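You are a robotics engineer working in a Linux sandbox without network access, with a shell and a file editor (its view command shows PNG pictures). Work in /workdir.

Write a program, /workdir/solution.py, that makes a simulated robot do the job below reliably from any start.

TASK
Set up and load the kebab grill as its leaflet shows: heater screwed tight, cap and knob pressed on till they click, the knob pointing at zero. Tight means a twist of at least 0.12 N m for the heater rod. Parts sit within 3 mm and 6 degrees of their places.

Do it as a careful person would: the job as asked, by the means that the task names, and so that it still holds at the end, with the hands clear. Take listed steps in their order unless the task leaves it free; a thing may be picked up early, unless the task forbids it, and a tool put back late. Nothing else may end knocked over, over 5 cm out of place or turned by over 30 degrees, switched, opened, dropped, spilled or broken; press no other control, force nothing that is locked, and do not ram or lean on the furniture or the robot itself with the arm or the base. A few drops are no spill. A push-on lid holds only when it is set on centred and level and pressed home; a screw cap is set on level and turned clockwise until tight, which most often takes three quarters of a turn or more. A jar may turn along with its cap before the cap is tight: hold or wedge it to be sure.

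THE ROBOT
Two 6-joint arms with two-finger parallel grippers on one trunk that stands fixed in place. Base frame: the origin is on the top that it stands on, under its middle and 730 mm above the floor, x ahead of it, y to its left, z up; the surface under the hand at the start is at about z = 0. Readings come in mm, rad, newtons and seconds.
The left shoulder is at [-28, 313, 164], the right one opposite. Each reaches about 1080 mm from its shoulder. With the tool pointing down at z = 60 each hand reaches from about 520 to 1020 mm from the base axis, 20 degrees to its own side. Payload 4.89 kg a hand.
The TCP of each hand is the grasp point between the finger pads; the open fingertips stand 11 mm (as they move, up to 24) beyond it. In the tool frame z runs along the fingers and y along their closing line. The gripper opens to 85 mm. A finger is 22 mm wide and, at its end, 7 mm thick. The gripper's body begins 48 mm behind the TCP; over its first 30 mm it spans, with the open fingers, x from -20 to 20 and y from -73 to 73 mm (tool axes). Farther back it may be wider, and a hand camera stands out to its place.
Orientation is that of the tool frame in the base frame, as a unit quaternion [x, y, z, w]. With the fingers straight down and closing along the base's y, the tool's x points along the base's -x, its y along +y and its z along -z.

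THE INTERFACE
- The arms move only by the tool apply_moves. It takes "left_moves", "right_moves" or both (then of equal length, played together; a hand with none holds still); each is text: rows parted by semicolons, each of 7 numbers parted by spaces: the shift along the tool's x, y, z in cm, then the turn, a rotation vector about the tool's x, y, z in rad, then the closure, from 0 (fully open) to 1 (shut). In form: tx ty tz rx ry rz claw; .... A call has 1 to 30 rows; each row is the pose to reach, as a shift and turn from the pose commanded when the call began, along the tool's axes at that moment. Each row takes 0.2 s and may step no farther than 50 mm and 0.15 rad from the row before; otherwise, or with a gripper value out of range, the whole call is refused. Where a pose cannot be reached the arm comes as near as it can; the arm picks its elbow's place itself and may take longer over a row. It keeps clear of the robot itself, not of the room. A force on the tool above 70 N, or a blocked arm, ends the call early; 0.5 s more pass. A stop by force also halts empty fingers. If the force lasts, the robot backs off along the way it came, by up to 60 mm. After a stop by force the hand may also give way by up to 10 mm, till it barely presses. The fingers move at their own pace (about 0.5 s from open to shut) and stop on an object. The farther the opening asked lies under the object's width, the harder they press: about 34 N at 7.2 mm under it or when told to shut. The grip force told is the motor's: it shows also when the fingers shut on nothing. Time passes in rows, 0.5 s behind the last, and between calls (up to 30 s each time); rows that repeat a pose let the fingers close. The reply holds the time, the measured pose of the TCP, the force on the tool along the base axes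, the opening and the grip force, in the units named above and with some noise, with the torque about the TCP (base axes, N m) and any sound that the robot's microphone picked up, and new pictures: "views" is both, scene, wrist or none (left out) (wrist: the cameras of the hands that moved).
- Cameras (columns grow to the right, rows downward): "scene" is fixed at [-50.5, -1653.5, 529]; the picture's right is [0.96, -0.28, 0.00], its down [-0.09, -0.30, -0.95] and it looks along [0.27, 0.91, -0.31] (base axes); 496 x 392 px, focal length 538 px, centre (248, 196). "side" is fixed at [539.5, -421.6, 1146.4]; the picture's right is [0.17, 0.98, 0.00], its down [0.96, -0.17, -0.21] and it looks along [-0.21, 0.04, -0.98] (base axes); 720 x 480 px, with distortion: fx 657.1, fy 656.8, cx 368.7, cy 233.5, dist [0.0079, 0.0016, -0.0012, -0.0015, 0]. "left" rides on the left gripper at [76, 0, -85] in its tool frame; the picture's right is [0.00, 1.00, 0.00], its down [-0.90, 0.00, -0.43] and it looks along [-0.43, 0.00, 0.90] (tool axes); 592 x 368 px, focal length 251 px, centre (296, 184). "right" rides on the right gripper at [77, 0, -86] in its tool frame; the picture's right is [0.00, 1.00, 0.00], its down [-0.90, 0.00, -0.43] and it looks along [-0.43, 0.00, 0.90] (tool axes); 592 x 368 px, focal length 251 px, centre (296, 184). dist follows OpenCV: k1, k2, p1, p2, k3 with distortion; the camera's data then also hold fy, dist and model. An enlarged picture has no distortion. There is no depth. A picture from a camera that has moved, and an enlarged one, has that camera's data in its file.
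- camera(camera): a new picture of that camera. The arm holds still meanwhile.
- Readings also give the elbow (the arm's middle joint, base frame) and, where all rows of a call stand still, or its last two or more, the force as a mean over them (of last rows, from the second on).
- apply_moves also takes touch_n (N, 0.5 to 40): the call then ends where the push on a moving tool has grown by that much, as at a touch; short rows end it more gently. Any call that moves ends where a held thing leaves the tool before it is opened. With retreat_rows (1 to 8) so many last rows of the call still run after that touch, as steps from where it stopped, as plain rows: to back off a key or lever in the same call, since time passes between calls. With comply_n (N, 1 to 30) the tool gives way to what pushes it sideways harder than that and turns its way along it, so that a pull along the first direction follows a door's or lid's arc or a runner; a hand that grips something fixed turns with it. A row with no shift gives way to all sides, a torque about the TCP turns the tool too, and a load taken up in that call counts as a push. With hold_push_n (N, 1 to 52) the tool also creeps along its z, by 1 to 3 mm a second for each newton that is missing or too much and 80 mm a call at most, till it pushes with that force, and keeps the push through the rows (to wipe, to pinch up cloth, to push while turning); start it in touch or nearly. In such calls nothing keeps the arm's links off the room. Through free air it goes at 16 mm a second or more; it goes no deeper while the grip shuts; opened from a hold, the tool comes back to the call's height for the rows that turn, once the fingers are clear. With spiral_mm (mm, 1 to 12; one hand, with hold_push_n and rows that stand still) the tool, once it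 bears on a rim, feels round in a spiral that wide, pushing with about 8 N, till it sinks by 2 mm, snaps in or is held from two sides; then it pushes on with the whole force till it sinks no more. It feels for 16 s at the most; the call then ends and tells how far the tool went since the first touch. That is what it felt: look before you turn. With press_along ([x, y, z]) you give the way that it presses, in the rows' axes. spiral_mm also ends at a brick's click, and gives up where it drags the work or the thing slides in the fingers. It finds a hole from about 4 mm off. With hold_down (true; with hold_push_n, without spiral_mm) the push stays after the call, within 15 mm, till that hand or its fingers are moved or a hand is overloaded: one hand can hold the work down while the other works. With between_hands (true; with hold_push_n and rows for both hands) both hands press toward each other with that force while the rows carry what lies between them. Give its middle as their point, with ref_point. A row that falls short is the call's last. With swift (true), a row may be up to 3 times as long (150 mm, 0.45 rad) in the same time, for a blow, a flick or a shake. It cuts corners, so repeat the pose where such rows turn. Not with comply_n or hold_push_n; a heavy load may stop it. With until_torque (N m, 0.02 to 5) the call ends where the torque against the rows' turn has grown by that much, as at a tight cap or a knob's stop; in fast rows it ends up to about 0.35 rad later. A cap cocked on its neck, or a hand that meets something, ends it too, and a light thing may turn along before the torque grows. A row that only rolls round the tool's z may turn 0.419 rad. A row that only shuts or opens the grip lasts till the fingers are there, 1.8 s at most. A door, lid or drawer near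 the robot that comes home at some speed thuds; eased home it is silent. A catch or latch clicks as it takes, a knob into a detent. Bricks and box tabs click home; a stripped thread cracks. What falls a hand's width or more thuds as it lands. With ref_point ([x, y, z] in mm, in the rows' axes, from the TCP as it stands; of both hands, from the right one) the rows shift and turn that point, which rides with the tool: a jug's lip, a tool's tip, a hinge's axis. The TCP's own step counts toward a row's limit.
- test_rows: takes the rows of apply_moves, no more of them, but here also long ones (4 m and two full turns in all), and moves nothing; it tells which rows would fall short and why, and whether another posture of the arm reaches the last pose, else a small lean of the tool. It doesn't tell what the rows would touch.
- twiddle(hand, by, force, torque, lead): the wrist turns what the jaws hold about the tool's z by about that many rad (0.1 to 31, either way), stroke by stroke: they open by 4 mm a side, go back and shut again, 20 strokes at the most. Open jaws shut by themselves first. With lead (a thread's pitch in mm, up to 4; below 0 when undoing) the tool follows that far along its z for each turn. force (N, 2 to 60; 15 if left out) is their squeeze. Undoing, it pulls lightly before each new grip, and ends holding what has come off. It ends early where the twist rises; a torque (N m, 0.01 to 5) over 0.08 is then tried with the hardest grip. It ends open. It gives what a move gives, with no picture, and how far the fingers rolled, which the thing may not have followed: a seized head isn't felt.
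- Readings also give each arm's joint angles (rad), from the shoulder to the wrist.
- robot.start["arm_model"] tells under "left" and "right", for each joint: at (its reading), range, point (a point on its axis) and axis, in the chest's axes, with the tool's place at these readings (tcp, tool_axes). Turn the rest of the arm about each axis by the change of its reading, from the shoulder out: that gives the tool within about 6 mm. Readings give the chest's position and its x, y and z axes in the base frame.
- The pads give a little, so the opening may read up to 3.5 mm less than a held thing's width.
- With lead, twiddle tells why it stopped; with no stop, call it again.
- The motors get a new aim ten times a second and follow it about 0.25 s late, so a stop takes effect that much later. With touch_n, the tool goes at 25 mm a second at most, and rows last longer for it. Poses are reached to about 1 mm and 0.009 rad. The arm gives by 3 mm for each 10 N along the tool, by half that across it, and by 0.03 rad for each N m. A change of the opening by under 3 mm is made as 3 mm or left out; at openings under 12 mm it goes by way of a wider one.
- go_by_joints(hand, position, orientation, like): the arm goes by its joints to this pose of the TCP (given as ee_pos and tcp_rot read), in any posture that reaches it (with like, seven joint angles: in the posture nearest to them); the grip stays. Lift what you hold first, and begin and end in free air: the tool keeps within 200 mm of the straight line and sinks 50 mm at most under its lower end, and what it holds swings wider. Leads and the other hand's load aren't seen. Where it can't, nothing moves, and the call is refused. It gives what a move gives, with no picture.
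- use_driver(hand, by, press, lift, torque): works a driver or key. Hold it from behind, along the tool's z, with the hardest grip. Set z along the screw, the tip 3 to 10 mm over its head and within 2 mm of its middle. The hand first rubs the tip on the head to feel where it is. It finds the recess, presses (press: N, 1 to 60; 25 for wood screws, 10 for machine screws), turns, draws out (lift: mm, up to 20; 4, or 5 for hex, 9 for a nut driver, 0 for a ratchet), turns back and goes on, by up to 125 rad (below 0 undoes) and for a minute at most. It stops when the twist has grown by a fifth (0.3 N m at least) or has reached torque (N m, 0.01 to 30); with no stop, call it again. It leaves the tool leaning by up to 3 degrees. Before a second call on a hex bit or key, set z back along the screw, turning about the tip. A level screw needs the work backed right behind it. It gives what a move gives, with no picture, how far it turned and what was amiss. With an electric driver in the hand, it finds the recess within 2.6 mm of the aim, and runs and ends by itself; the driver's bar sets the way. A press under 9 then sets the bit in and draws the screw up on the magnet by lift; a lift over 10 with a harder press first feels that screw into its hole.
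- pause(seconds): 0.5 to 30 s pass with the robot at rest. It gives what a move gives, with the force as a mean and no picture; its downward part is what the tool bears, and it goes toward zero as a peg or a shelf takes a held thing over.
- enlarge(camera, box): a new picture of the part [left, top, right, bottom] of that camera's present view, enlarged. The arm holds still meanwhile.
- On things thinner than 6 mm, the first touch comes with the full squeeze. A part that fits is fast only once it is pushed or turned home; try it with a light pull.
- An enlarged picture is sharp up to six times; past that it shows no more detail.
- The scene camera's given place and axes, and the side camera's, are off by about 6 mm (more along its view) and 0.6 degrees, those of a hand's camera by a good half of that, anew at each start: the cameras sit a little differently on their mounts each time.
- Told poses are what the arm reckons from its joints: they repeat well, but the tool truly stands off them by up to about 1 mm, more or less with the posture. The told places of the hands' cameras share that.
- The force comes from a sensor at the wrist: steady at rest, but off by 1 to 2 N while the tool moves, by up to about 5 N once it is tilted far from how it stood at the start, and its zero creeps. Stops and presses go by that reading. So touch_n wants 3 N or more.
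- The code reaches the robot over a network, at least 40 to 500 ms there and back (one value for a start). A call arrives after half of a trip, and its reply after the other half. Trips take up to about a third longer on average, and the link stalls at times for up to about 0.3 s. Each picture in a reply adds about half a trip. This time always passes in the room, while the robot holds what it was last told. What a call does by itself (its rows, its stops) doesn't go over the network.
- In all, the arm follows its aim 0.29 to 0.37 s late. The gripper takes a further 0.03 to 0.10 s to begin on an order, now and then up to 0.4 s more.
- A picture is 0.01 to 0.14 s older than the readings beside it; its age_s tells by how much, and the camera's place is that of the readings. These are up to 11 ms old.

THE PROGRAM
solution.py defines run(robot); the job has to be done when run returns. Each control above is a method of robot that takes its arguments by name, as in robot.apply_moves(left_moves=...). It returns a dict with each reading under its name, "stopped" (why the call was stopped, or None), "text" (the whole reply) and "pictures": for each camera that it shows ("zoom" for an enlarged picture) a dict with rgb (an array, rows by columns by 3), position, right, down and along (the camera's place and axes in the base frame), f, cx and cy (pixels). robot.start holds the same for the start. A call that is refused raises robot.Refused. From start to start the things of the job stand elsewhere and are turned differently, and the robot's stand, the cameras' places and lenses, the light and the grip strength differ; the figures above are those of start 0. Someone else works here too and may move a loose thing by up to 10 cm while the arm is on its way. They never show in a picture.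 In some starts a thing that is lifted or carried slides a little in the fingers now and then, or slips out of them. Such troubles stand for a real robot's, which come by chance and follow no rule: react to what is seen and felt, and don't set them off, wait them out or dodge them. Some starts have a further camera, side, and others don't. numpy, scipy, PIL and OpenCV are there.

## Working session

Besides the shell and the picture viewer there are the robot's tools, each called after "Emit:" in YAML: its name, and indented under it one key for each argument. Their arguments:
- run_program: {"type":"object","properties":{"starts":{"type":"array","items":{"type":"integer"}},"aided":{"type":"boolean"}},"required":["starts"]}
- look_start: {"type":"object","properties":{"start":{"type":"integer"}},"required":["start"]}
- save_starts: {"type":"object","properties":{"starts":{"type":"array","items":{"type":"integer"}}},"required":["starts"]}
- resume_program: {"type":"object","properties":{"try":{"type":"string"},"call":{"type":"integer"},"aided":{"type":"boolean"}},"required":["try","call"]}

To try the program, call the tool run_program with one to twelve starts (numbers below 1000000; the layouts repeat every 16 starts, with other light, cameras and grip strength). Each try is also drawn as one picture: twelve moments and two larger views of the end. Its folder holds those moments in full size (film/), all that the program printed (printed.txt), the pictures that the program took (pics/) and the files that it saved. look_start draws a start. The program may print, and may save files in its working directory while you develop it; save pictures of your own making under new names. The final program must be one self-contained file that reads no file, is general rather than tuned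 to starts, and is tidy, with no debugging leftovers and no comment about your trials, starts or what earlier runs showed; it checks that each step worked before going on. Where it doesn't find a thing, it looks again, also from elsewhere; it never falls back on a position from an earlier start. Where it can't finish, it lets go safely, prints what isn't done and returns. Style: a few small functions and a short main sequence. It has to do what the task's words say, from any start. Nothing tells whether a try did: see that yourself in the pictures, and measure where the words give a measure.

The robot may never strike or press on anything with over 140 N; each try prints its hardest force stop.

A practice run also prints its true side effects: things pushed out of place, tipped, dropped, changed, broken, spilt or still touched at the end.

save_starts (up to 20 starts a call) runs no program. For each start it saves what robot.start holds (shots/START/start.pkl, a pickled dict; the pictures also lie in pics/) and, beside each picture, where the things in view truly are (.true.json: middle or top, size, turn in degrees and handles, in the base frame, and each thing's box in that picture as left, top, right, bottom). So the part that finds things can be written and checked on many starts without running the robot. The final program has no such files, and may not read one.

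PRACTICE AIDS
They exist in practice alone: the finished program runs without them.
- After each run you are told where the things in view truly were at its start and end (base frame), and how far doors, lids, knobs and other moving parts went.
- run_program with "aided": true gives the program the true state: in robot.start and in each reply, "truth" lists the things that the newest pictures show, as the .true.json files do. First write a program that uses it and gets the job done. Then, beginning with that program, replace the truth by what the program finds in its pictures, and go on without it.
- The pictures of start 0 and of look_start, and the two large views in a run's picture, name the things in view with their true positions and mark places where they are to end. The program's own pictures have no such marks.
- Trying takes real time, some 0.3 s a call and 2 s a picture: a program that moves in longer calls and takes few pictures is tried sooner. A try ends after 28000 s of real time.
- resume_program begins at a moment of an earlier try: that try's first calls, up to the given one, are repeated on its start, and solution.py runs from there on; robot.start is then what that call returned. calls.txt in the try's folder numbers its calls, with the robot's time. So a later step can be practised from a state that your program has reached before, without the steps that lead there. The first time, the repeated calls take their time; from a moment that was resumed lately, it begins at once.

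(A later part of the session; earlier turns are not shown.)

View /workdir/tmp/side0.png

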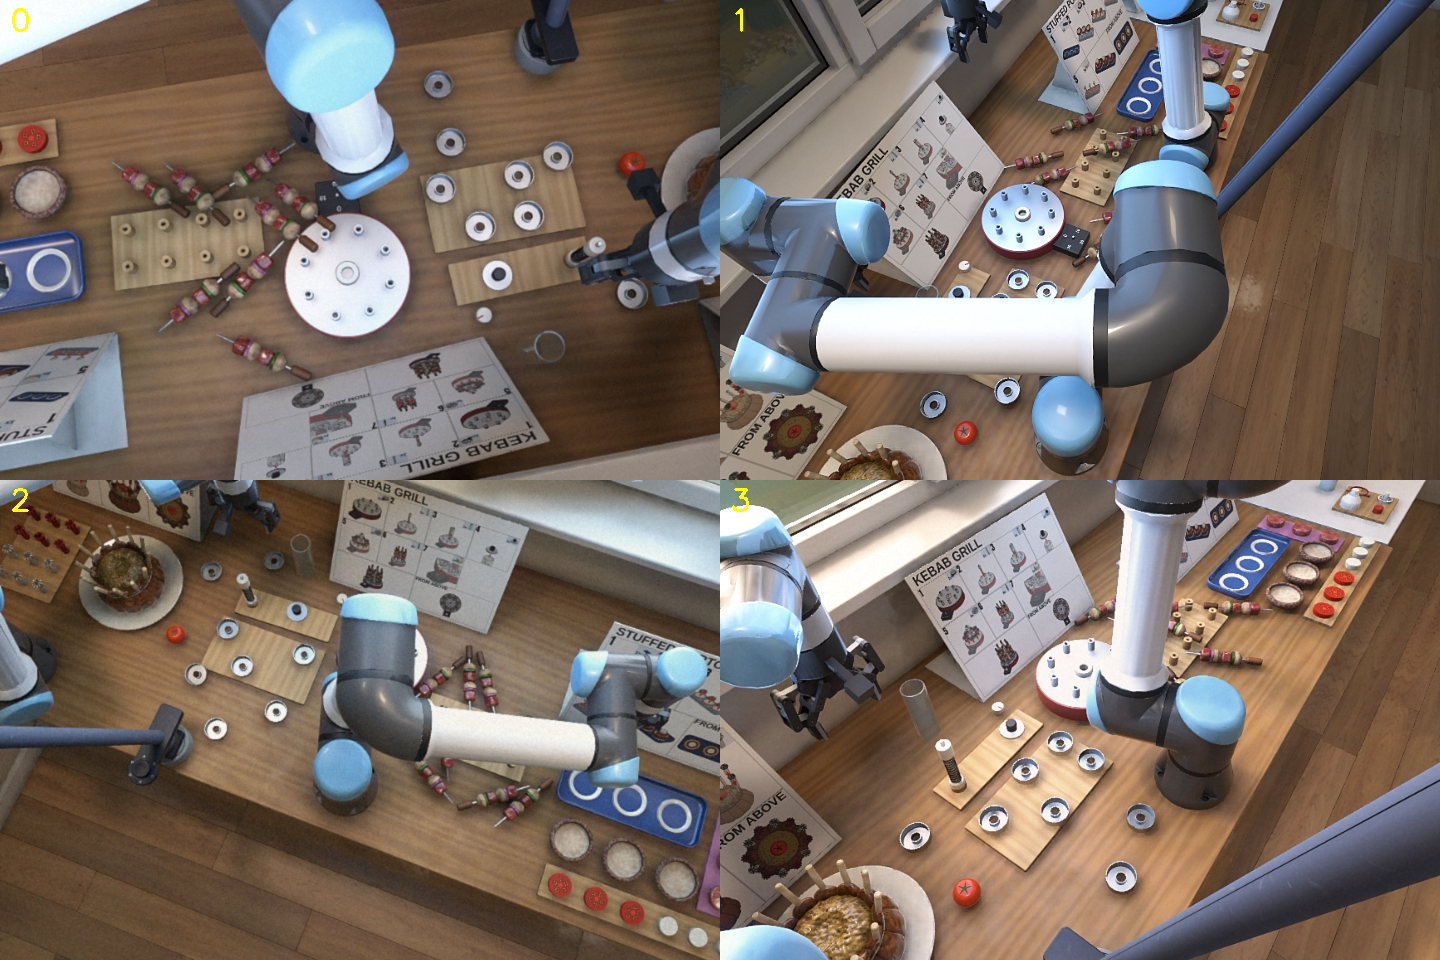

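View /workdir/tmp/side1.png

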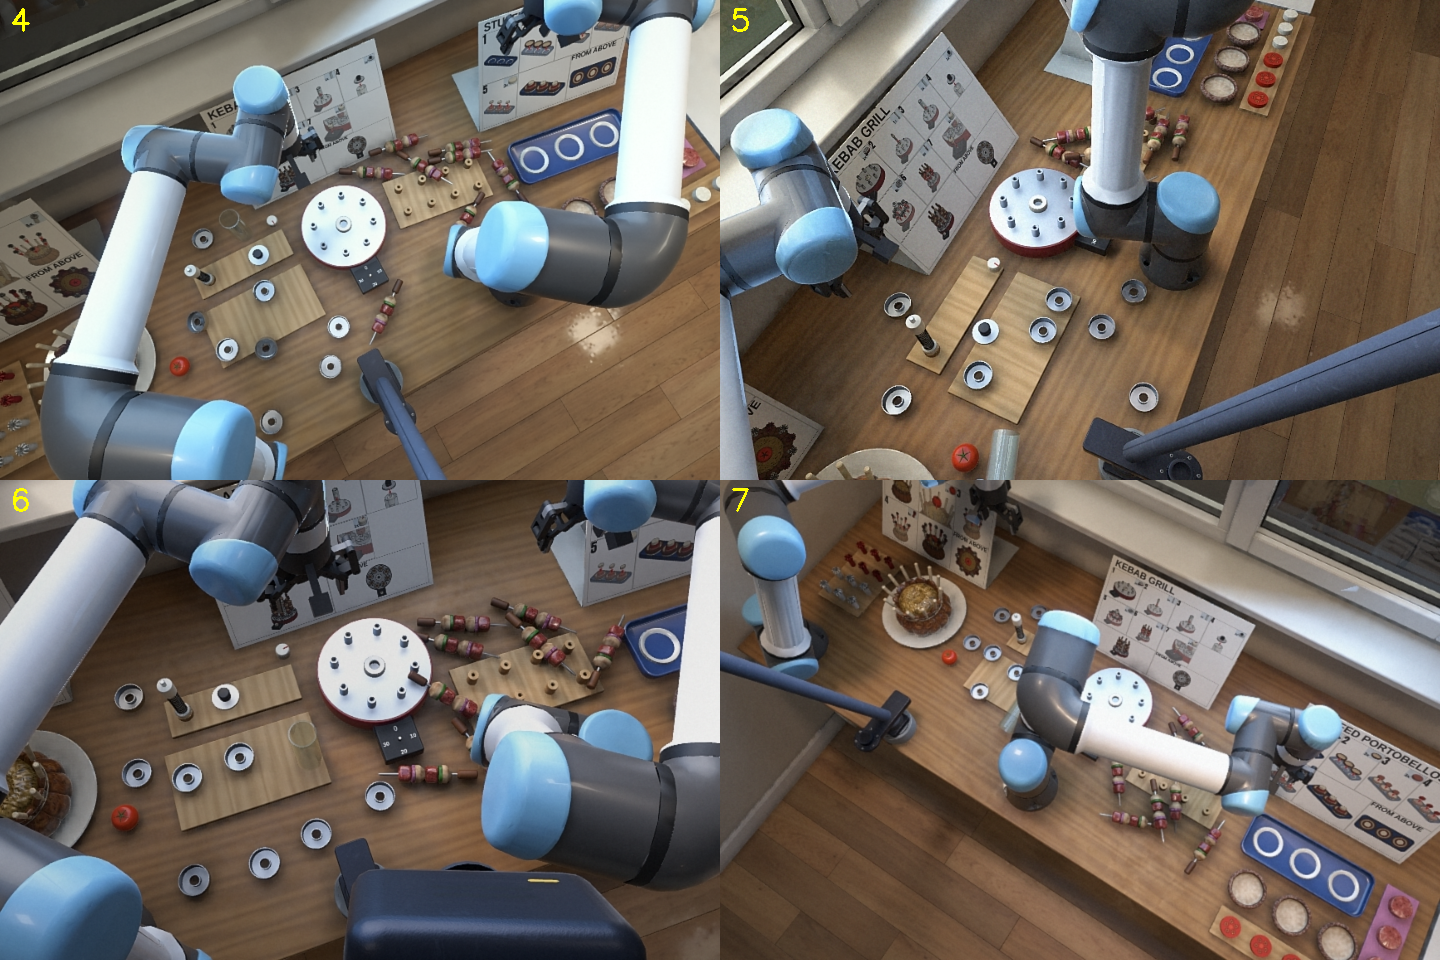

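View /workdir/tmp/side2.png

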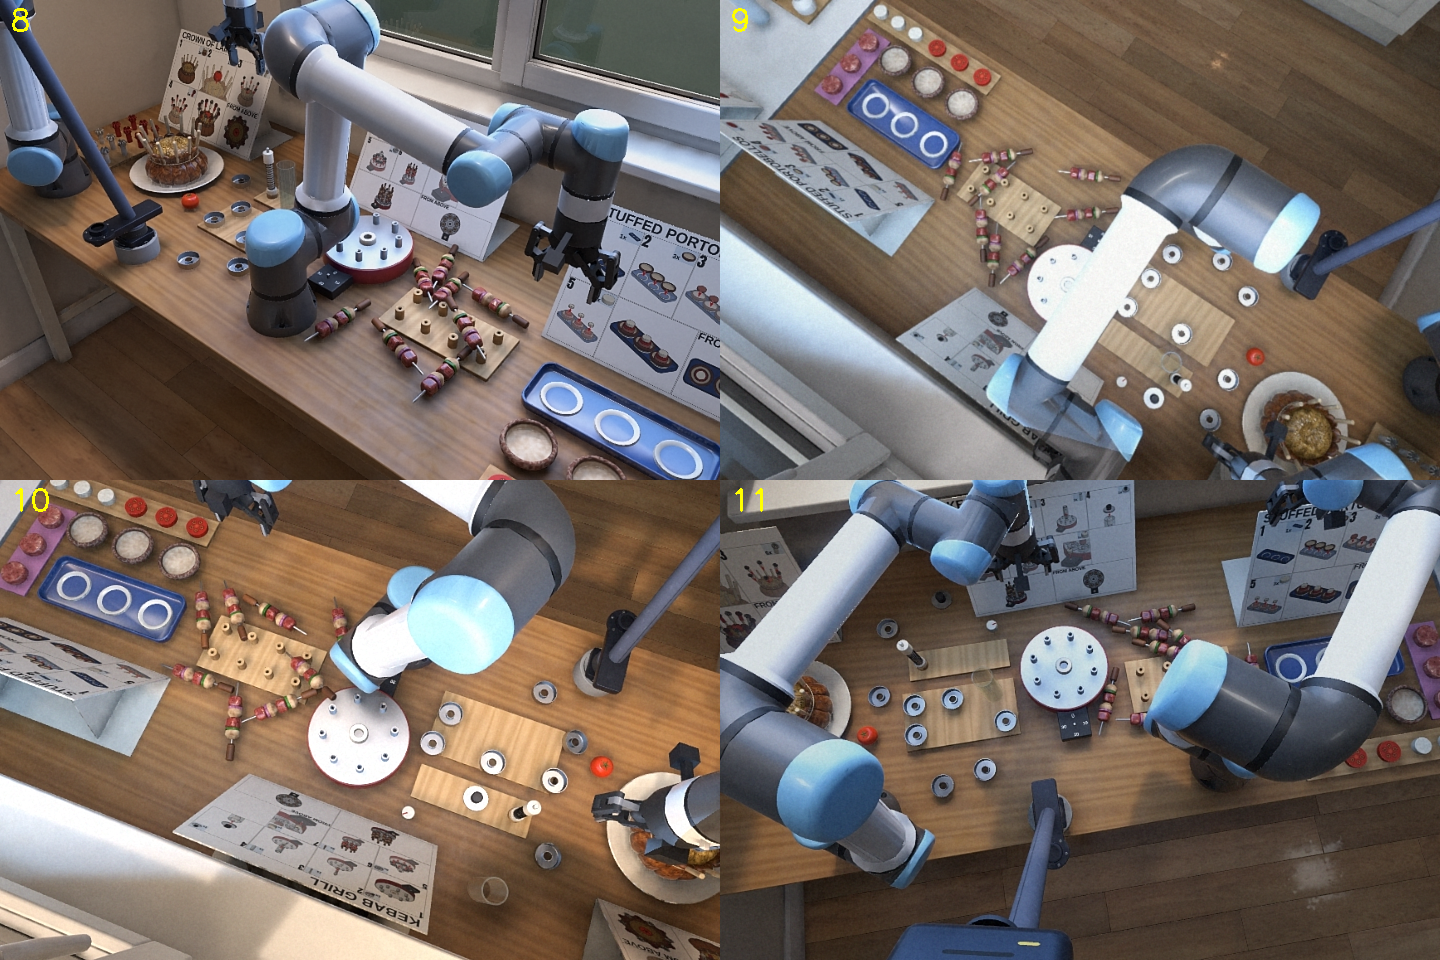

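View /workdir/tmp/side3.png

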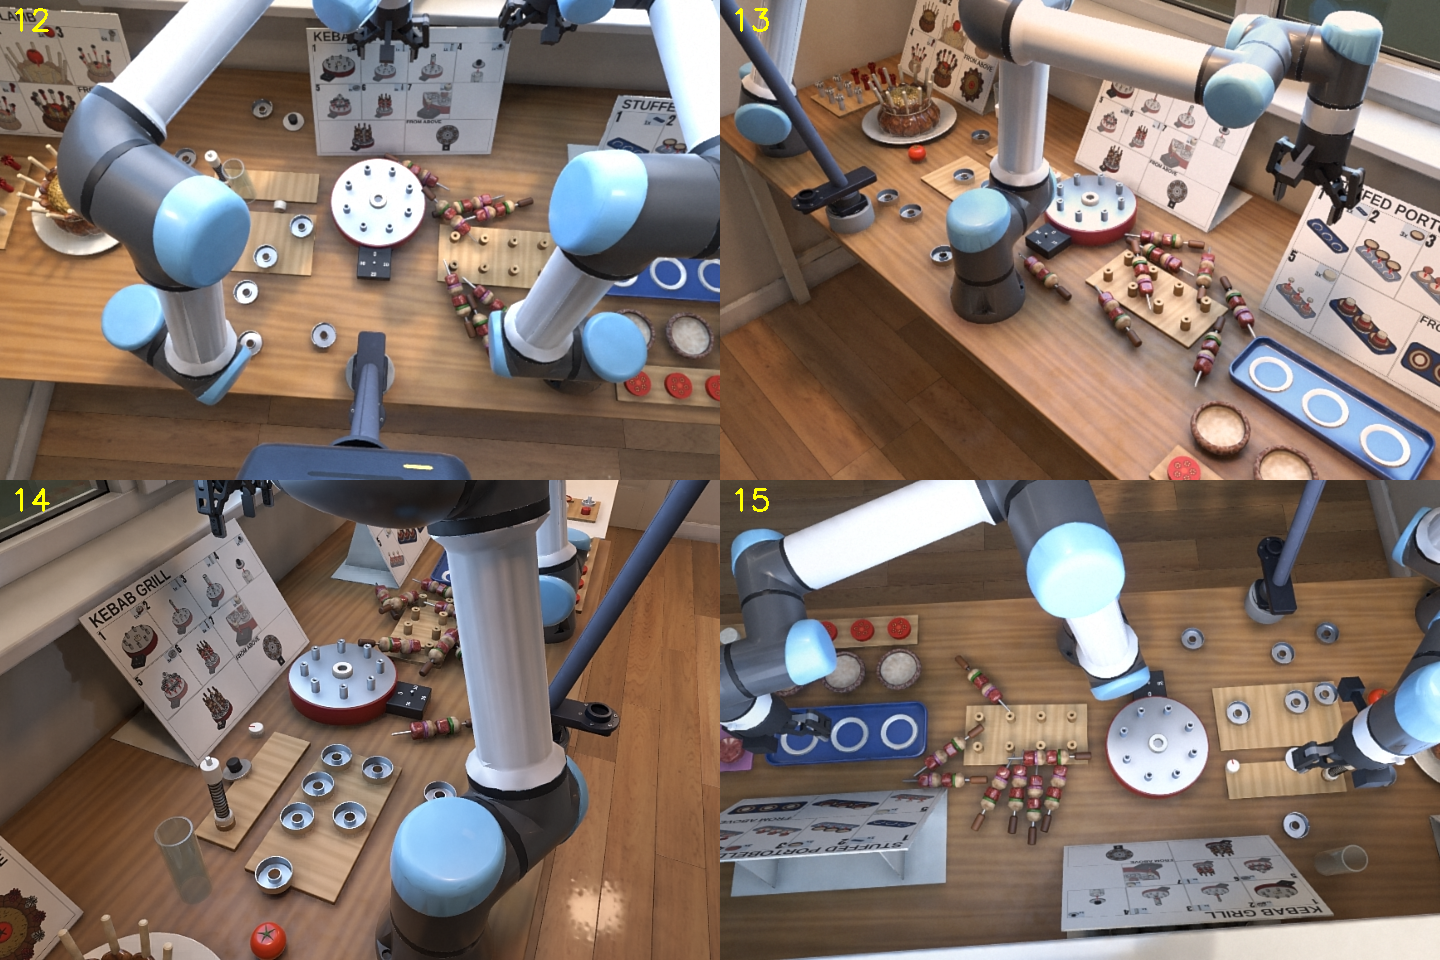

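```bash
cd /workdir; cat > tmp/tr.py <<'E'
import json,glob
for s in range(16):
    th={}
    for f in glob.glob(f'shots/{s}/pics/*.true.json'):
        for t in json.load(open(f))['things']:
            th[(t['name'],tuple(t['centre']))]=t
    print('---',s)
    for n in sorted(set(k[0] for k in th)):
        print(' ',n,' '.join(f"({t['centre'][0]:.0f},{t['centre'][1]:.0f},{t['centre'][2]:.0f}|{t['yaw']:.0f},{t['tilt']})" for k,t in th.items() if k[0]==n))
E
python3 tmp/tr.py
```

```text
--- 0
  drip cup (240,-243,19|90,0) (481,47,9|11,0) (41,-205,9|142,0) (320,-188,19|-97,0) (240,-100,19|90,0) (316,-101,19|90,0) (155,-206,9|5,0) (218,-24,19|-119,0)
  grill base (333,-430,38|-92,0)
  lamb skewer (145,-753,17|135,88) (357,-692,16|-149,88) (225,-494,35|-116,67) (254,-531,40|6,71) (168,-674,22|126,83) (473,-596,15|-34,90) (143,-564,15|25,90)
--- 1
  drip cup (245,162,19|90,0) (321,163,19|90,0) (339,379,19|-158,0) (347,485,9|110,0) (244,305,19|90,0) (330,236,19|-86,0) (218,400,19|-134,0) (111,289,9|-179,0)
  grill base (356,7,38|-90,0)
  lamb skewer (167,-260,15|-24,90) (212,-437,15|-59,90) (401,-158,15|-39,90) (415,-388,15|141,90) (173,-8,15|149,90) (467,-197,15|-48,90) (163,-121,15|-53,90)
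--- 2
  drip cup (527,-42,9|-68,0) (318,-211,19|171,0) (163,-201,9|-67,0) (73,-84,9|143,0) (237,-82,19|90,0) (444,95,9|4,0) (181,15,14|4,13) (313,-11,19|90,0)
  grill base (343,-395,38|-90,0)
  lamb skewer (403,-654,15|-58,90) (352,-853,15|175,90) (227,-607,29|75,79) (148,-593,15|-30,90) (401,-609,15|-71,90) (153,-752,15|-143,90) (163,-819,15|59,90)
--- 3
  drip cup (237,-325,19|90,0) (313,-325,19|90,0) (94,-279,9|-2,0) (328,-233,19|-152,0) (227,-196,19|-97,0) (62,-164,9|-47,0) (307,-119,19|-96,0) (403,-16,9|111,0)
  grill base (342,-495,38|-90,0)
  lamb skewer (165,-597,16|65,89) (482,-733,15|-18,90) (153,-748,15|-66,90) (307,-764,25|-91,90) (200,-936,16|121,88) (373,-709,21|-96,83) (166,-539,15|-111,90)
--- 4
  drip cup (161,31,9|89,0) (198,207,17|-84,22) (41,266,9|-119,0) (87,90,9|-102,0) (520,236,9|-104,0) (324,153,19|-147,0) (237,289,19|90,0) (332,327,16|76,20)
  grill base (343,-95,38|-90,0)
  lamb skewer (406,-459,25|164,90) (299,-540,15|-86,90) (513,-333,22|-4,83) (431,-476,15|165,90) (248,-380,16|27,88) (477,-231,15|149,90) (420,-357,27|65,102)
--- 5
  drip cup (237,-225,19|90,0) (528,-88,9|102,0) (237,-154,19|90,0) (109,-307,9|-160,0) (306,-27,19|41,0) (138,-210,9|97,0) (15,-115,9|107,0) (420,70,9|-75,0)
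  grill base (336,-399,38|-89,0)
  lamb skewer (401,-579,15|82,90) (308,-605,31|-107,83) (389,-650,16|-55,88) (207,-717,25|-179,90) (165,-542,15|-22,90) (276,-724,51|138,90) (223,-529,23|-35,100)
--- 6
  drip cup (122,48,9|-44,0) (150,-79,9|180,0) (330,320,9|6,0) (297,138,19|-32,0) (289,235,19|-76,0) (102,146,9|72,0) (113,266,9|48,0) (481,305,9|-66,0)
  grill base (343,-145,38|-90,0)
  lamb skewer (395,-484,15|-43,90) (159,-282,15|107,90) (278,-584,24|-138,91) (160,-173,15|-19,90) (276,-258,41|142,72) (426,-345,15|159,90) (330,-468,25|113,90)
--- 7
  drip cup (237,-325,19|90,0) (333,-22,9|110,0) (317,-198,19|-27,0) (528,-137,9|-79,0) (460,-43,9|-16,0) (211,-140,19|148,0) (333,-100,19|-3,0)
  grill base (349,-499,38|-89,0)
  lamb skewer (162,-908,15|-98,90) (225,-781,29|142,80) (365,-830,15|173,90) (176,-754,32|120,99) (361,-726,21|-45,98) (118,-707,15|20,90) (430,-726,15|-23,90) (207,-611,15|125,90)
--- 8
  drip cup (103,-239,9|168,0) (277,-281,19|131,0) (180,-184,19|87,0) (263,-204,19|90,0) (47,-129,9|-80,0) (262,-78,19|152,0) (187,-61,19|90,0) (367,36,9|-140,0)
  grill base (292,-445,38|-90,0)
  lamb skewer (389,-619,15|105,90) (322,-673,21|94,99) (122,-681,15|160,90) (318,-609,21|-90,98) (351,-770,15|-10,90) (228,-773,42|145,89) (104,-539,15|81,90)
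--- 9
  drip cup (237,-325,19|90,0) (335,-336,19|-170,0) (88,-191,9|-100,0) (451,-11,9|27,0) (342,-23,9|-54,0) (313,-182,19|90,0) (148,-312,9|-113,0) (131,-86,9|108,0)
  grill base (342,-495,38|-90,0)
  lamb skewer (293,-948,15|-70,90) (183,-858,21|-132,98) (185,-568,15|-139,90) (260,-830,25|80,90) (382,-777,19|128,96) (417,-710,15|121,90) (89,-624,15|-154,90)
--- 10
  drip cup (19,-282,9|70,0) (206,-278,19|-162,0) (270,-32,19|38,0) (420,-3,9|93,0) (84,-99,9|-10,0) (277,-163,19|36,0) (172,-10,14|-178,13) (282,-294,19|-98,0)
  grill base (293,-445,38|-90,0)
  lamb skewer (100,-572,15|123,90) (139,-822,22|131,83) (118,-730,15|-13,90) (319,-632,21|-137,84) (233,-596,38|141,74) (381,-713,15|109,90) (173,-886,16|120,88)
--- 11
  drip cup (237,75,19|90,0) (312,195,19|-23,0) (349,373,9|120,0) (130,139,9|-90,0) (310,287,19|-18,0) (524,340,9|-61,0) (237,289,19|90,0) (108,240,9|117,0)
  grill base (309,-85,38|-89,0)
  lamb skewer (476,-190,15|152,90) (453,-350,15|4,90) (406,-304,15|162,90) (185,-274,15|-10,90) (253,-544,15|-94,90) (248,-176,15|66,90) (361,-394,30|129,85)
--- 12
  drip cup (268,370,19|-60,0) (313,175,19|90,0) (237,246,19|90,0) (74,103,9|-130,0) (156,281,9|143,0) (620,307,9|-179,0) (47,257,9|-154,0) (471,472,9|-10,0)
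  grill base (342,5,38|-90,0)
  lamb skewer (100,-240,15|115,90) (382,-269,15|20,90) (352,-434,15|-80,90) (162,-260,15|141,90) (392,-205,15|-161,90) (171,-181,20|-68,97) (467,-83,15|-28,90)
--- 13
  drip cup (105,-84,9|-33,0) (313,-225,19|90,0) (291,-153,19|-91,0) (274,-68,19|71,0) (101,5,9|-110,0) (167,-324,9|-81,0) (67,-260,9|157,0) (431,62,9|-125,0)
  grill base (357,-391,38|-89,0)
  lamb skewer (384,-603,15|-177,90) (375,-810,18|144,94) (410,-705,17|-61,88) (434,-575,15|32,90) (172,-462,15|-6,90) (195,-646,15|-19,90) (301,-622,32|142,82)
--- 14
  drip cup (237,175,19|90,0) (313,175,19|90,0) (125,181,9|54,0) (313,246,19|90,0) (239,285,19|-177,0) (313,318,19|90,0) (92,296,9|-28,0) (296,418,19|157,0)
  grill base (355,-16,38|-86,0)
  lamb skewer (237,-199,33|13,101) (383,-350,33|-24,81) (253,-360,25|-102,90) (175,-198,16|48,88) (435,-372,15|-142,90) (326,-471,15|-107,90) (175,29,15|-55,90)
--- 15
  drip cup (83,-185,9|-78,0) (269,-109,19|171,0) (131,15,9|-151,0) (515,-24,9|2,0) (87,126,9|44,0) (252,22,19|-2,0) (237,89,19|90,0) (421,179,9|161,0)
  grill base (303,-296,38|-89,0)
  lamb skewer (407,-591,15|81,90) (344,-522,32|-2,90) (405,-639,15|61,90) (164,-661,15|-50,90) (431,-557,15|84,90) (315,-735,21|-148,84) (375,-743,15|-3,90)
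```

Emit:
look_start:
  start: 12

```text
clock: 0.0
left_ee_pos: [561.5, 2.0, 316.9]
left_tcp_rot: [0.0, 1.0, -0.001, 0.001]
left_ft_force: [0.0, 0.0, 0.0]
left_torque: [0.0, 0.0, 0.0]
left_opening: 85.0
left_gripper_force: 0.1
left_joint angles: [0.487, 0.351, 0.0, 1.23, 1.585, 1.569, 0.489]
left_elbow: [186.0, 345.2, 563.1]
right_ee_pos: [653.3, -282.2, 271.8]
right_tcp_rot: [0.0, 1.0, 0.0, 0.0]
right_ft_force: [0.0, 0.0, 0.0]
right_torque: [0.0, 0.0, 0.0]
right_opening: 85.0
right_gripper_force: 0.0
right_joint angles: [0.007, 0.255, 0.0, 1.473, 1.728, 1.571, 0.007]
right_elbow: [167.0, -411.9, 575.0]
chest position: [-0.1, 0.0, 164.0]
chest axes: [[1.0, 0.0, 0.0], [0.0, 1.0, 0.0], [0.0, 0.0, 1.0]]
pictures: runs/002_start12/pics/000_scene.png, runs/002_start12/pics/000_right.png, runs/002_start12/pics/000_left.png, runs/002_start12/pics/000_side.png
```

```bash
cd /workdir; cat > solution.py <<'E'
import numpy as np, pickle
from scipy.spatial.transform import Rotation as Rot
from PIL import Image

def run(robot):
    print([a for a in dir(robot) if not a.startswith('_')])
    import os; print(os.getcwd())
    R0 = Rot.from_quat([0,1,0,0])
    r = robot.go_by_joints(hand='right', position=[420,-500,350], orientation=list(R0.as_quat()))
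    print(r['text'])
    R = Rot.from_euler('y',-25,degrees=True)*R0
    r = robot.go_by_joints(hand='left', position=[400,30,330], orientation=list(R.as_quat()))
    print(r['text'])
    r = robot.camera(camera='left')
    print(r.keys(), r['text'])
    r = robot.enlarge(camera='side', box=[300,20,520,160])
    print(r['text'], {k:(v if k!='rgb' else v.shape) for k,v in r['pictures']['zoom'].items()})
    r = robot.enlarge(camera='left', box=[150,20,450,220])
    print(r['text'], {k:(v if k!='rgb' else v.shape) for k,v in r['pictures']['zoom'].items()})
    r = robot.enlarge(camera='left', box=[200,50,300,150])
    print(r['text'], {k:(v if k!='rgb' else v.shape) for k,v in r['pictures']['zoom'].items()})
    r = robot.test_rows(left_moves='0 0 10 0 0 0 0; 0 0 20 0 0 0 0; 100 0 20 0 0 0 0')
    print(r)
E
```

```text
(no output)
```

Emit:
run_program:
  starts: [12]
  aided: true

```text
start 12: the program ran to its end; ended at 7 s after 7 calls; force stops 0; side effects: none; picture: runs/003_start12/film.png
truly, at the start (base frame, mm): grill base middle [342.0, 5.0, 38.0], turned -90.0 degrees; drip cup middle [268.0, 370.0, 19.0], turned -60.0 degrees; lamb skewer middle [100.0, -240.0, 15.0], turned 115.0 degrees; drip cup middle [313.0, 175.0, 19.0], turned 90.0 degrees; lamb skewer middle [382.0, -269.0, 15.0], turned 20.0 degrees; drip cup middle [237.0, 246.0, 19.0], turned 90.0 degrees; lamb skewer middle [352.0, -434.0, 15.0], turned -80.0 degrees; drip cup middle [74.0, 103.0, 9.0], turned -130.0 degrees; lamb skewer middle [162.0, -260.0, 15.0], turned 141.0 degrees; drip cup middle [156.0, 281.0, 9.0], turned 143.0 degrees; lamb skewer middle [392.0, -205.0, 15.0], turned -161.0 degrees; drip cup middle [620.0, 307.0, 9.0], turned -179.0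 degrees; lamb skewer middle [171.0, -181.0, 20.0], turned -68.0 degrees; drip cup middle [47.0, 257.0, 9.0], turned -154.0 degrees; lamb skewer middle [467.0, -83.0, 15.0], turned -28.0 degrees; drip cup middle [471.0, 472.0, 9.0], turned -10.0 degrees
truly, at the end (base frame, mm): grill base middle [342.0, 5.0, 38.0], turned -90.0 degrees; drip cup middle [268.0, 370.0, 19.0], turned -60.0 degrees; lamb skewer middle [100.0, -240.0, 15.0], turned 115.0 degrees; drip cup middle [313.0, 175.0, 19.0], turned 90.0 degrees; lamb skewer middle [382.0, -269.0, 15.0], turned 20.0 degrees; drip cup middle [237.0, 246.0, 19.0], turned 90.0 degrees; lamb skewer middle [352.0, -434.0, 15.0], turned -80.0 degrees; drip cup middle [74.0, 103.0, 9.0], turned -130.0 degrees; lamb skewer middle [162.0, -260.0, 15.0], turned 141.0 degrees; drip cup middle [156.0, 281.0, 9.0], turned 143.0 degrees; lamb skewer middle [392.0, -205.0, 15.0], turned -161.0 degrees; drip cup middle [620.0, 307.0, 9.0], turned -179.0 degrees; lamb skewer middle [171.0, -181.0, 20.0], turned -68.0 degrees; drip cup middle [47.0, 257.0, 9.0], turned -154.0 degrees; lamb skewer middle [467.0, -83.0, 15.0], turned -28.0 degrees; drip cup middle [471.0, 472.0, 9.0], turned -10.0 degrees
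he arm would meet the robot's body; short by 656.0 mm and 0.0 rad; another posture of the arm reaches the last pose)", 'left hand would fall short': "row 3 (row 3: the arm would meet the robot's body; short by 656.0 mm and 0.0 rad; another posture of the arm reaches the last pose)", 'truth': [{'name': 'grill base', 'centre': [342.0, 5.0, 38.0], 'size': [216.0, 281.0, 76.0], 'yaw': -90.0, 'tilt': 0, 'foot_top_z': [0.0, 76.0]}, {'name': 'drip cup', 'centre': [268.0, 370.0, 19.0], 'size': [52.0, 52.0, 17.0], 'yaw': -60.0, 'tilt': 0, 'foot_top_z': [10.0, 27.0]}, {'name': 'lamb skewer', 'centre': [100.0, -240.0, 15.0], 'size': [31.0, 29.0, 178.0], 'yaw': 115.0, 'tilt': 90, 'foot_top_z': [-5.0, 34.0]}, {'name': 'drip cup', 'centre': [313.0, 175.0, 19.0], 'size': [52.0, 52.0, 17.0], 'yaw': 90.0, 'tilt': 0, 'foot_top_z': [10.0, 27.0]}, {'name': 'lamb skewer', 'centre': [382.0, -269.0, 15.0], 'size': [31.0, 29.0, 178.0], 'yaw': 20.0, 'tilt': 90, 'foot_top_z': [-5.0, 36.0]}, {'name': 'drip cup', 'centre': [237.0, 246.0, 19.0], 'size': [52.0, 52.0, 17.0], 'yaw': 90.0, 'tilt': 0, 'foot_top_z': [10.0, 27.0]}, {'name': 'lamb skewer', 'centre': [352.0, -434.0, 15.0], 'size': [31.0, 29.0, 178.0], 'yaw': -80.0, 'tilt': 90, 'foot_top_z': [0.0, 30.0]}, {'name': 'drip cup', 'centre': [74.0, 103.0, 9.0], 'size': [52.0, 52.0, 17.0], 'yaw': -130.0, 'tilt': 0, 'foot_top_z': [0.0, 17.0]}, {'name': 'lamb skewer', 'centre': [162.0, -260.0, 15.0], 'size': [31.0, 29.0, 178.0], 'yaw': 141.0, 'tilt': 90, 'foot_top_z': [-5.0, 34.0]}, {'name': 'drip cup', 'centre': [156.0, 281.0, 9.0], 'size': [52.0, 52.0, 17.0], 'yaw': 143.0, 'tilt': 0, 'foot_top_z': [0.0, 17.0]}, {'name': 'lamb skewer', 'centre': [392.0, -205.0, 15.0], 'size': [31.0, 29.0, 178.0], 'yaw': -161.0, 'tilt': 90, 'foot_top_z': [0.0, 30.0]},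 {'name': 'drip cup', 'centre': [620.0, 307.0, 9.0], 'size': [52.0, 52.0, 17.0], 'yaw': -179.0, 'tilt': 0, 'foot_top_z': [0.0, 17.0]}, {'name': 'lamb skewer', 'centre': [171.0, -181.0, 20.0], 'size': [31.0, 29.0, 178.0], 'yaw': -68.0, 'tilt': 97, 'foot_top_z': [-6.0, 46.0]}, {'name': 'drip cup', 'centre': [47.0, 257.0, 9.0], 'size': [52.0, 52.0, 17.0], 'yaw': -154.0, 'tilt': 0, 'foot_top_z': [0.0, 17.0]}, {'name': 'lamb skewer', 'centre': [467.0, -83.0, 15.0], 'size': [31.0, 29.0, 178.0], 'yaw': -28.0, 'tilt': 90, 'foot_top_z': [-6.0, 36.0]}, {'name': 'drip cup', 'centre': [471.0, 472.0, 9.0], 'size': [52.0, 52.0, 17.0], 'yaw': -10.0, 'tilt': 0, 'foot_top_z': [0.0, 17.0]}], 'pictures': {}}
```

```bash
cd /workdir; ls -R runs/003_start12; cut -c1-900 runs/003_start12/printed.txt; cat runs/003_start12/calls.txt
```

```text
runs/003_start12:
calls.txt
film
film.png
pics
printed.txt
solution.py

runs/003_start12/film:
00_0s.png
01_0s.png
02_0s.png
03_6s.png
04_6s.png
05_6s.png
06_6s.png
07_6s.png
08_6s.png
09_7s.png
10_7s.png
11_7s.png

runs/003_start12/pics:
000_left.json
000_left.png
000_right.json
000_right.png
000_scene.json
000_scene.png
000_side.json
000_side.png
003_left.json
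003_left.png
004_zoom.json
004_zoom.png
005_zoom.json
005_zoom.png
007_zoom.json
007_zoom.png
['Refused', 'start']
/workdir/runs/003_start12
clock: 1.8
left_ee_pos: [561.5, 1.8, 316.6]
left_tcp_rot: [0.0, 1.0, -0.001, 0.001]
left_ft_force: [-0.5, -0.4, 0.2]
left_torque: [0.06, -0.06, 0.01]
left_opening: 85.0
left_gripper_force: 0.0
left_joint angles: [0.487, 0.351, 0.0, 1.23, 1.585, 1.569, 0.487]
left_elbow: [186.0, 345.2, 563.1]
right_ee_pos: [419.7, -499.6, 349.5]
right_tcp_rot: [0.001, 1.0, 0.001, 0.003]
right_ft_force: [0.0, 0.5, -0.2]
right_torque: [-0.09, 0.02, 0.0]
right_opening: 85.0
right_gripper_force: 0.2
right_joint angles: [-0.592, -0.358, 0.0, 1.854, 1.499, 1.567, -0.592]
right_elbow: [-59.0, -331.0, 562.0]
chest position: [-0.2, 0.0, 164.0]
chest axes: [[1.0, -0.0002, 0.0], [0.0002, 1.0, 0.0], [0.0, 0.0, 1.0]]
clock: 3.8
left_ee_pos: [399.4, 30.0, 329.9]
left_tcp_rot: [0.0, 0.976, 0.0, 0.218]
left_ft_force: [-0.8, -1.1, 0.1]
left_torque: [0.16, -0.1, 0.08]
left_opening: 85.0
left_gripper_force: 0.1
left_joint angles: [0.728, -0.103, 0.0, 1.857, 2.091, 1.857, 0.677]
left_elbow: [22.0, 443.9, 587.0]
right_ee_pos: [419.8, -499.3, 349.6]
right_tcp_rot: [0.0, 1.0, 0.0, 0.0]
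right_ft_force: [0.2, 0.6, -0.2]
right_torque: [-0.09, 0.04, 0.01]
right_opening: 85.0
right_gripper_force: 0.0
right_joint angles: [-0.59, -0.354, 0.0, 1.85, 1.496, 1.571, -0.59]
right_elbow: [-58.9, -332.1, 562.9]
chest position: [-0.2, 0.1, 164.0]
chest axes: [[1.0, 0.0001, 0.0], [-0.0001, 1.0, 0.0], [0.0, 0.0, 1.0]]
dict_keys(['stopped', 'text', 'taken', 'truth', 'pictures']) taken
3.27 times; it has an f, cx and cy of its own {'position': array([ -69.7,   -3.7, 1108.1]), 'right': array([ 0.0627, -0.998 ,  0.    ]), 'down': array([-0.9417, -0.0592, -0.3311]), 'along': array([ 0.3305,  0.0208, -0.9436]), 'f': 1661.8, 'cx': 224.4, 'cy': 710.0, 'age_s': 0.035, 'rgb': (482, 720, 3)}
1.84 times; it has an f, cx and cy of its own {'position': array([293.4,  30. , 376. ]), 'right': array([1.0e-04, 1.0e+00, 2.4e-03]), 'down': array([ 0.6362, -0.0019,  0.7715]), 'along': array([ 0.7715,  0.0015, -0.6362]), 'f': 462.6, 'cx': 288.6, 'cy': 301.8, 'age_s': 0.023, 'rgb': (368, 592, 3)}
3.68 times; it has an f, cx and cy of its own {'position': array([293.4,  30. , 376. ]), 'right': array([1.0e-04, 1.0e+00, 2.4e-03]), 'down': array([ 0.6362, -0.0019,  0.7715]), 'along': array([ 0.7715,  0.0015, -0.6362]), 'f': 925.1, 'cx': 465.3, 'cy': 493.1, 'age_s': 0.039, 'rgb': (368, 592, 3)}
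{'stopped': None, 'text': "left hand would fall short: row 3 (row 3: the arm would meet the robot's body; short by 656.0 mm and 0.0 rad; another posture of the arm reaches the last pose)", 'left hand would fall short': "row 3 (row 3: the arm would meet the robot's body; short by 656.0 mm and 0.0 rad; another posture of the arm reaches the last pose)", 'truth': [{'name': 'grill base', 'centre': [342.0, 5.0, 38.0], 'size': [216.0, 281.0, 76.0], 'yaw': -90.0, 'tilt': 0, 'foot_top_z': [0.0, 76.0]}, {'name': 'drip cup', 'centre': [268.0, 370.0, 19.0], 'size': [52.0, 52.0, 17.0], 'yaw': -60.0, 'tilt': 0, 'foot_top_z': [10.0, 27.0]}, {'name': 'lamb skewer', 'centre': [100.0, -240.0, 15.0], 'size': [31.0, 29.0, 178.0], 'yaw': 115.0, 'tilt': 90, 'foot_top_z': [-5.0, 34.0]}, {'name': 'drip cup', 'centre': [313.0, 175.0, 19.0], 'size': [52.0, 52.0, 17.0], 'yaw': 90.0, 'tilt': 0, 'foot_top_z': [10.0
1 1.8 s go_by_joints
2 3.8 s go_by_joints
3 4.2 s camera
4 5.0 s enlarge
5 5.7 s enlarge
6 6.3 s enlarge
7 7.0 s test_rows
```

View /workdir/runs/003_start12/pics/003_left.png

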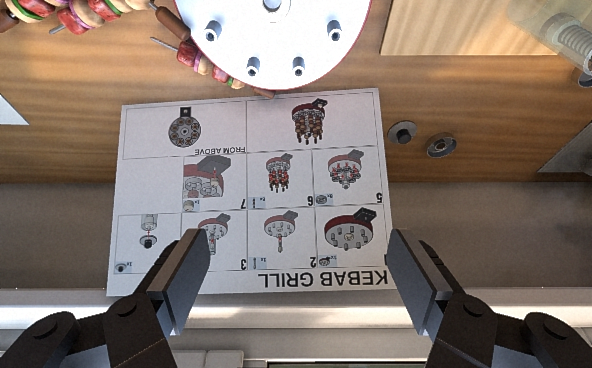

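View /workdir/runs/003_start12/pics/004_zoom.png

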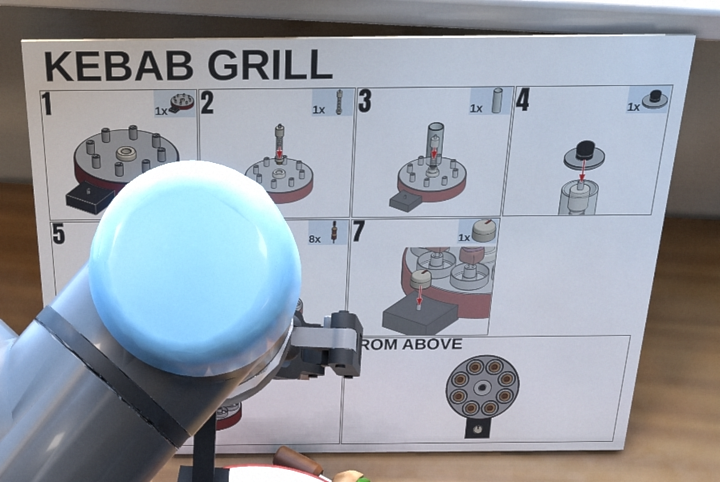

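View /workdir/runs/003_start12/pics/005_zoom.png

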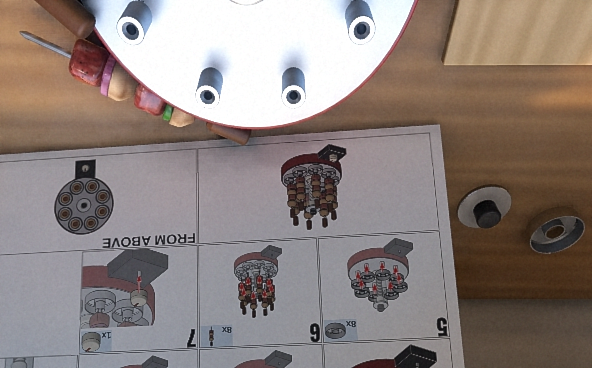

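View /workdir/runs/003_start12/film.png

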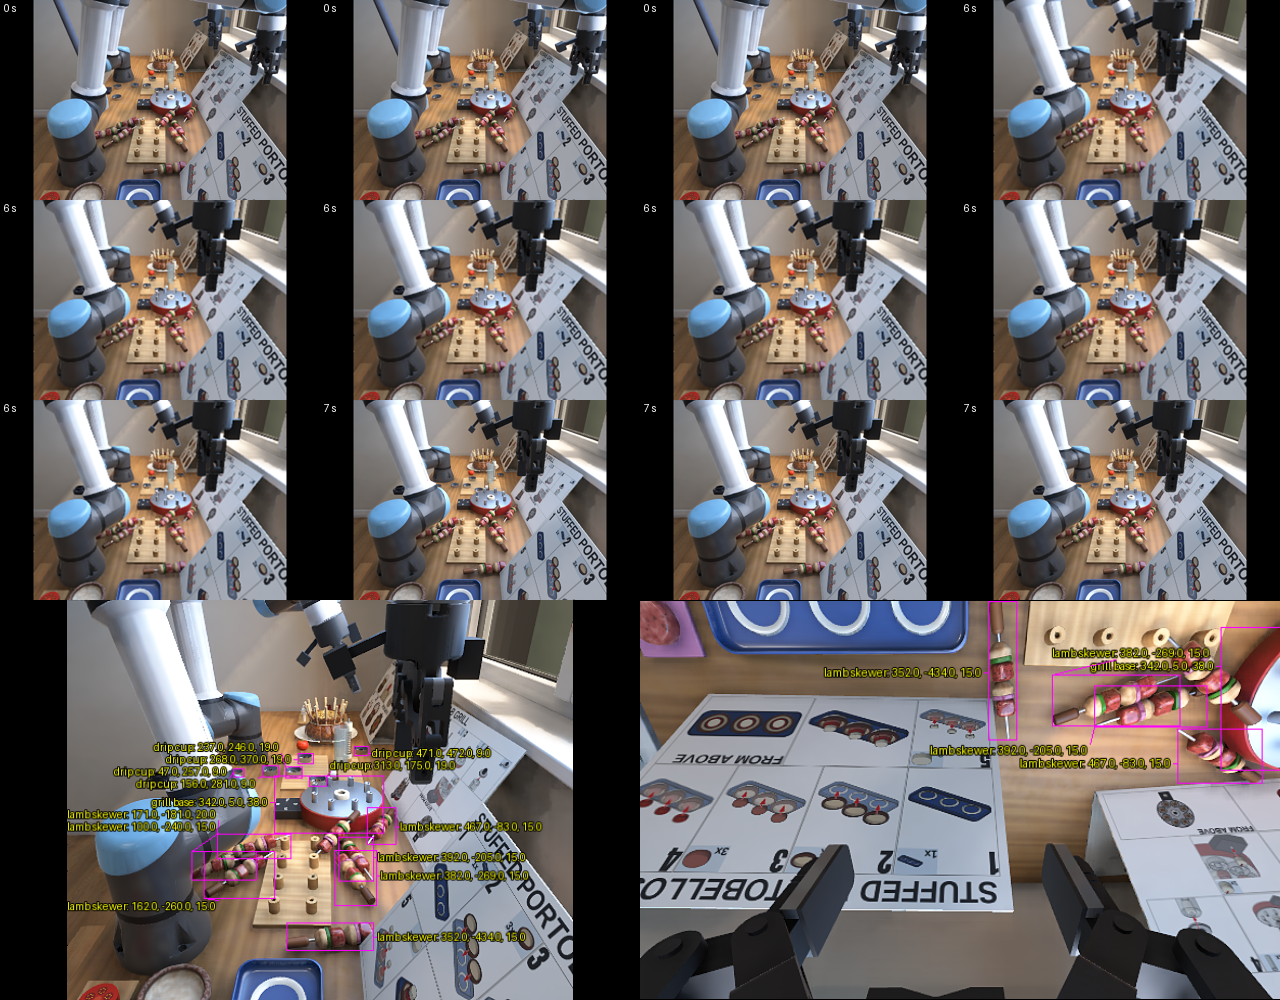

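```bash
mkdir -p /workdir/dev; cd /workdir; cat > dev/ex.py <<'E'
import numpy as np, pickle, json
from scipy.spatial.transform import Rotation as Rot
from PIL import Image
DOWN = Rot.from_quat([0,1,0,0])
CAM_P = np.array([76.,0,-85]); CAM_A=np.array([-0.43,0,0.903])
def project(pic,P):
    d=np.asarray(P,float)-pic['position']
    z=d@pic['along']
    return np.stack([pic['cx']+pic['f']*(d@pic['right'])/z, pic['cy']+pic['f']*(d@pic['down'])/z],-1)
def ray(pic,uv):
    uv=np.asarray(uv,float)
    d=pic['along']+((uv[...,0:1]-pic['cx'])/pic['f'])*pic['right']+((uv[...,1:2]-pic['cy'])/pic['f'])*pic['down']
    return d/np.linalg.norm(d,axis=-1,keepdims=True)
def onz(pic,uv,z):
    d=ray(pic,uv); t=(z-pic['position'][2])/d[...,2:3]
    return pic['position']+t*d
def orient(yaw=0,pitch=0):
    return Rot.from_euler('z',yaw,degrees=True)*Rot.from_euler('y',-pitch,degrees=True)*DOWN
def goto(robot,hand,p,R):
    return robot.go_by_joints(hand=hand,position=[float(x) for x in p],orientation=[float(x) for x in R.as_quat()])
def save(name,pic):
    Image.fromarray(pic['rgb']).save(name+'.png')
    json.dump({k:(v.tolist() if hasattr(v,'tolist') else v) for k,v in pic.items() if k!='rgb'},open(name+'.json','w'))
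def load(name):
    name=name.replace('.png','')
    p={k:(np.array(v) if isinstance(v,list) else v) for k,v in json.load(open(name+'.json')).items()}
    p['rgb']=np.array(Image.open(name+'.png').convert('RGB'))
    return p
def zoom(robot,hand,pic,P,size,name):
    uv=project(pic,P); z=(np.array(P)-pic['position'])@pic['along']
    h=size/2*pic['f']/z; w=h*592/368
    box=[int(round(x)) for x in [uv[0]-w,uv[1]-h,uv[0]+w,uv[1]+h]]
    box=[max(box[0],0),max(box[1],0),min(box[2],592),min(box[3],368)]
    r=robot.enlarge(camera=hand,box=box)
    save(name,r['pictures']['zoom']); print(name,box,r['text'])
def cam(robot,hand,name):
    p=robot.camera(camera=hand)['pictures'][hand]; save(name,p); return p
E
cat > solution.py <<'E'
import sys; sys.path.insert(0,'/workdir/dev')
from ex import *
def run(robot):
    goto(robot,'right',[420,-500,350],DOWN)
    goto(robot,'left',[440,20,280],orient(0,25))
    p=cam(robot,'left','a')
    for i,(u,v) in enumerate([(296,60),(296,130),(296,200)]):
        for j,du in enumerate([-120,0,120]):
            r=robot.enlarge(camera='left',box=[u+du-70,v-44,u+du+70,v+44]); save(f'l{i}{j}',r['pictures']['zoom'])
    goto(robot,'left',[340,5,200],orient(0,0))
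    p=cam(robot,'left','b')
    zoom(robot,'left',p,[375,5,60],70,'b1')
    zoom(robot,'left',p,[450,35,70],40,'b2')
    goto(robot,'left',[230,5,160],orient(0,0))
    p=cam(robot,'left','c')
    zoom(robot,'left',p,[232,5,30],70,'c1')
    zoom(robot,'left',p,[232,5,30],30,'c2')
E
```

```text
(no output)
```

Emit:
run_program:
  starts: [12]

```text
start 12: the program ran to its end; ended at 21 s after 20 calls; force stops 0; side effects: none; picture: runs/004_start12/film.png
truly, at the start (base frame, mm): grill base middle [342.0, 5.0, 38.0], turned -90.0 degrees; drip cup middle [268.0, 370.0, 19.0], turned -60.0 degrees; lamb skewer middle [100.0, -240.0, 15.0], turned 115.0 degrees; drip cup middle [313.0, 175.0, 19.0], turned 90.0 degrees; lamb skewer middle [382.0, -269.0, 15.0], turned 20.0 degrees; drip cup middle [237.0, 246.0, 19.0], turned 90.0 degrees; lamb skewer middle [352.0, -434.0, 15.0], turned -80.0 degrees; drip cup middle [74.0, 103.0, 9.0], turned -130.0 degrees; lamb skewer middle [162.0, -260.0, 15.0], turned 141.0 degrees; drip cup middle [156.0, 281.0, 9.0], turned 143.0 degrees; lamb skewer middle [392.0, -205.0, 15.0], turned -161.0 degrees; drip cup middle [620.0, 307.0, 9.0], turned -179.0 degrees; lamb skewer middle [171.0, -181.0, 20.0], turned -68.0 degrees; drip cup middle [47.0, 257.0, 9.0], turned -154.0 degrees; lamb skewer middle [467.0, -83.0, 15.0], turned -28.0 degrees; drip cup middle [471.0, 472.0, 9.0], turned -10.0 degrees
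truly, at the end (base frame, mm): grill base middle [342.0, 5.0, 38.0], turned -90.0 degrees; drip cup middle [268.0, 370.0, 19.0], turned -60.0 degrees; lamb skewer middle [100.0, -240.0, 15.0], turned 115.0 degrees; drip cup middle [313.0, 175.0, 19.0], turned 90.0 degrees; lamb skewer middle [382.0, -269.0, 15.0], turned 20.0 degrees; drip cup middle [237.0, 246.0, 19.0], turned 90.0 degrees; lamb skewer middle [352.0, -434.0, 15.0], turned -80.0 degrees; drip cup middle [74.0, 103.0, 9.0], turned -130.0 degrees; lamb skewer middle [162.0, -260.0, 15.0], turned 141.0 degrees; drip cup middle [156.0, 281.0, 9.0], turned 143.0 degrees; lamb skewer middle [392.0, -205.0, 15.0], turned -161.0 degrees; drip cup middle [620.0, 307.0, 9.0], turned -179.0 degrees; lamb skewer middle [171.0, -181.0, 20.0], turned -68.0 degrees; drip cup middle [47.0, 257.0, 9.0], turned -154.0 degrees; lamb skewer middle [467.0, -83.0, 15.0], turned -28.0 degrees; drip cup middle [471.0, 472.0, 9.0], turned -10.0 degrees
b1 [239, 153, 351, 222] 5.29 times; it has an f, cx and cy of its own
b2 [293, 235, 352, 271] 10.03 times; it has an f, cx and cy of its own
c1 [234, 122, 357, 199] 4.78 times; it has an f, cx and cy of its own
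c2 [269, 144, 322, 177] 11.15 times; it has an f, cx and cy of its own
```

```bash
cd /workdir; cat > dev/mont.py <<'E'
import sys, numpy as np, cv2
from PIL import Image
# usage: mont.py out cols [-r] [-s scale] files...
a=sys.argv[1:]; out=a.pop(0); cols=int(a.pop(0)); rot=False; sc=1.0
while a[0].startswith('-'):
    o=a.pop(0)
    if o=='-r': rot=True
    if o=='-s': sc=float(a.pop(0))
ims=[]
for f in a:
    im=np.array(Image.open(f).convert('RGB'))
    if rot: im=im[::-1,::-1].copy()
    if sc!=1: im=cv2.resize(im,None,fx=sc,fy=sc,interpolation=cv2.INTER_AREA if sc<1 else cv2.INTER_CUBIC)
    cv2.putText(im,f.split('/')[-1].replace('.png',''),(4,14),0,0.45,(255,255,0),1)
    ims.append(im)
H=max(i.shape[0] for i in ims); W=max(i.shape[1] for i in ims)
rows=(len(ims)+cols-1)//cols
m=np.zeros((rows*H,cols*W,3),np.uint8)
for k,im in enumerate(ims):
    m[k//cols*H:k//cols*H+im.shape[0],k%cols*W:k%cols*W+im.shape[1]]=im
Image.fromarray(m).save(out)
E
cd runs/004_start12; python3 ../../dev/mont.py /workdir/tmp/m.png 3 -r l22.png l21.png l20.png l12.png l11.png l10.png l02.png l01.png l00.png; python3 ../../dev/mont.py /workdir/tmp/m2.png 3 b.png b1.png b2.png c.png c1.png c2.png
```

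```text
(no output)
```

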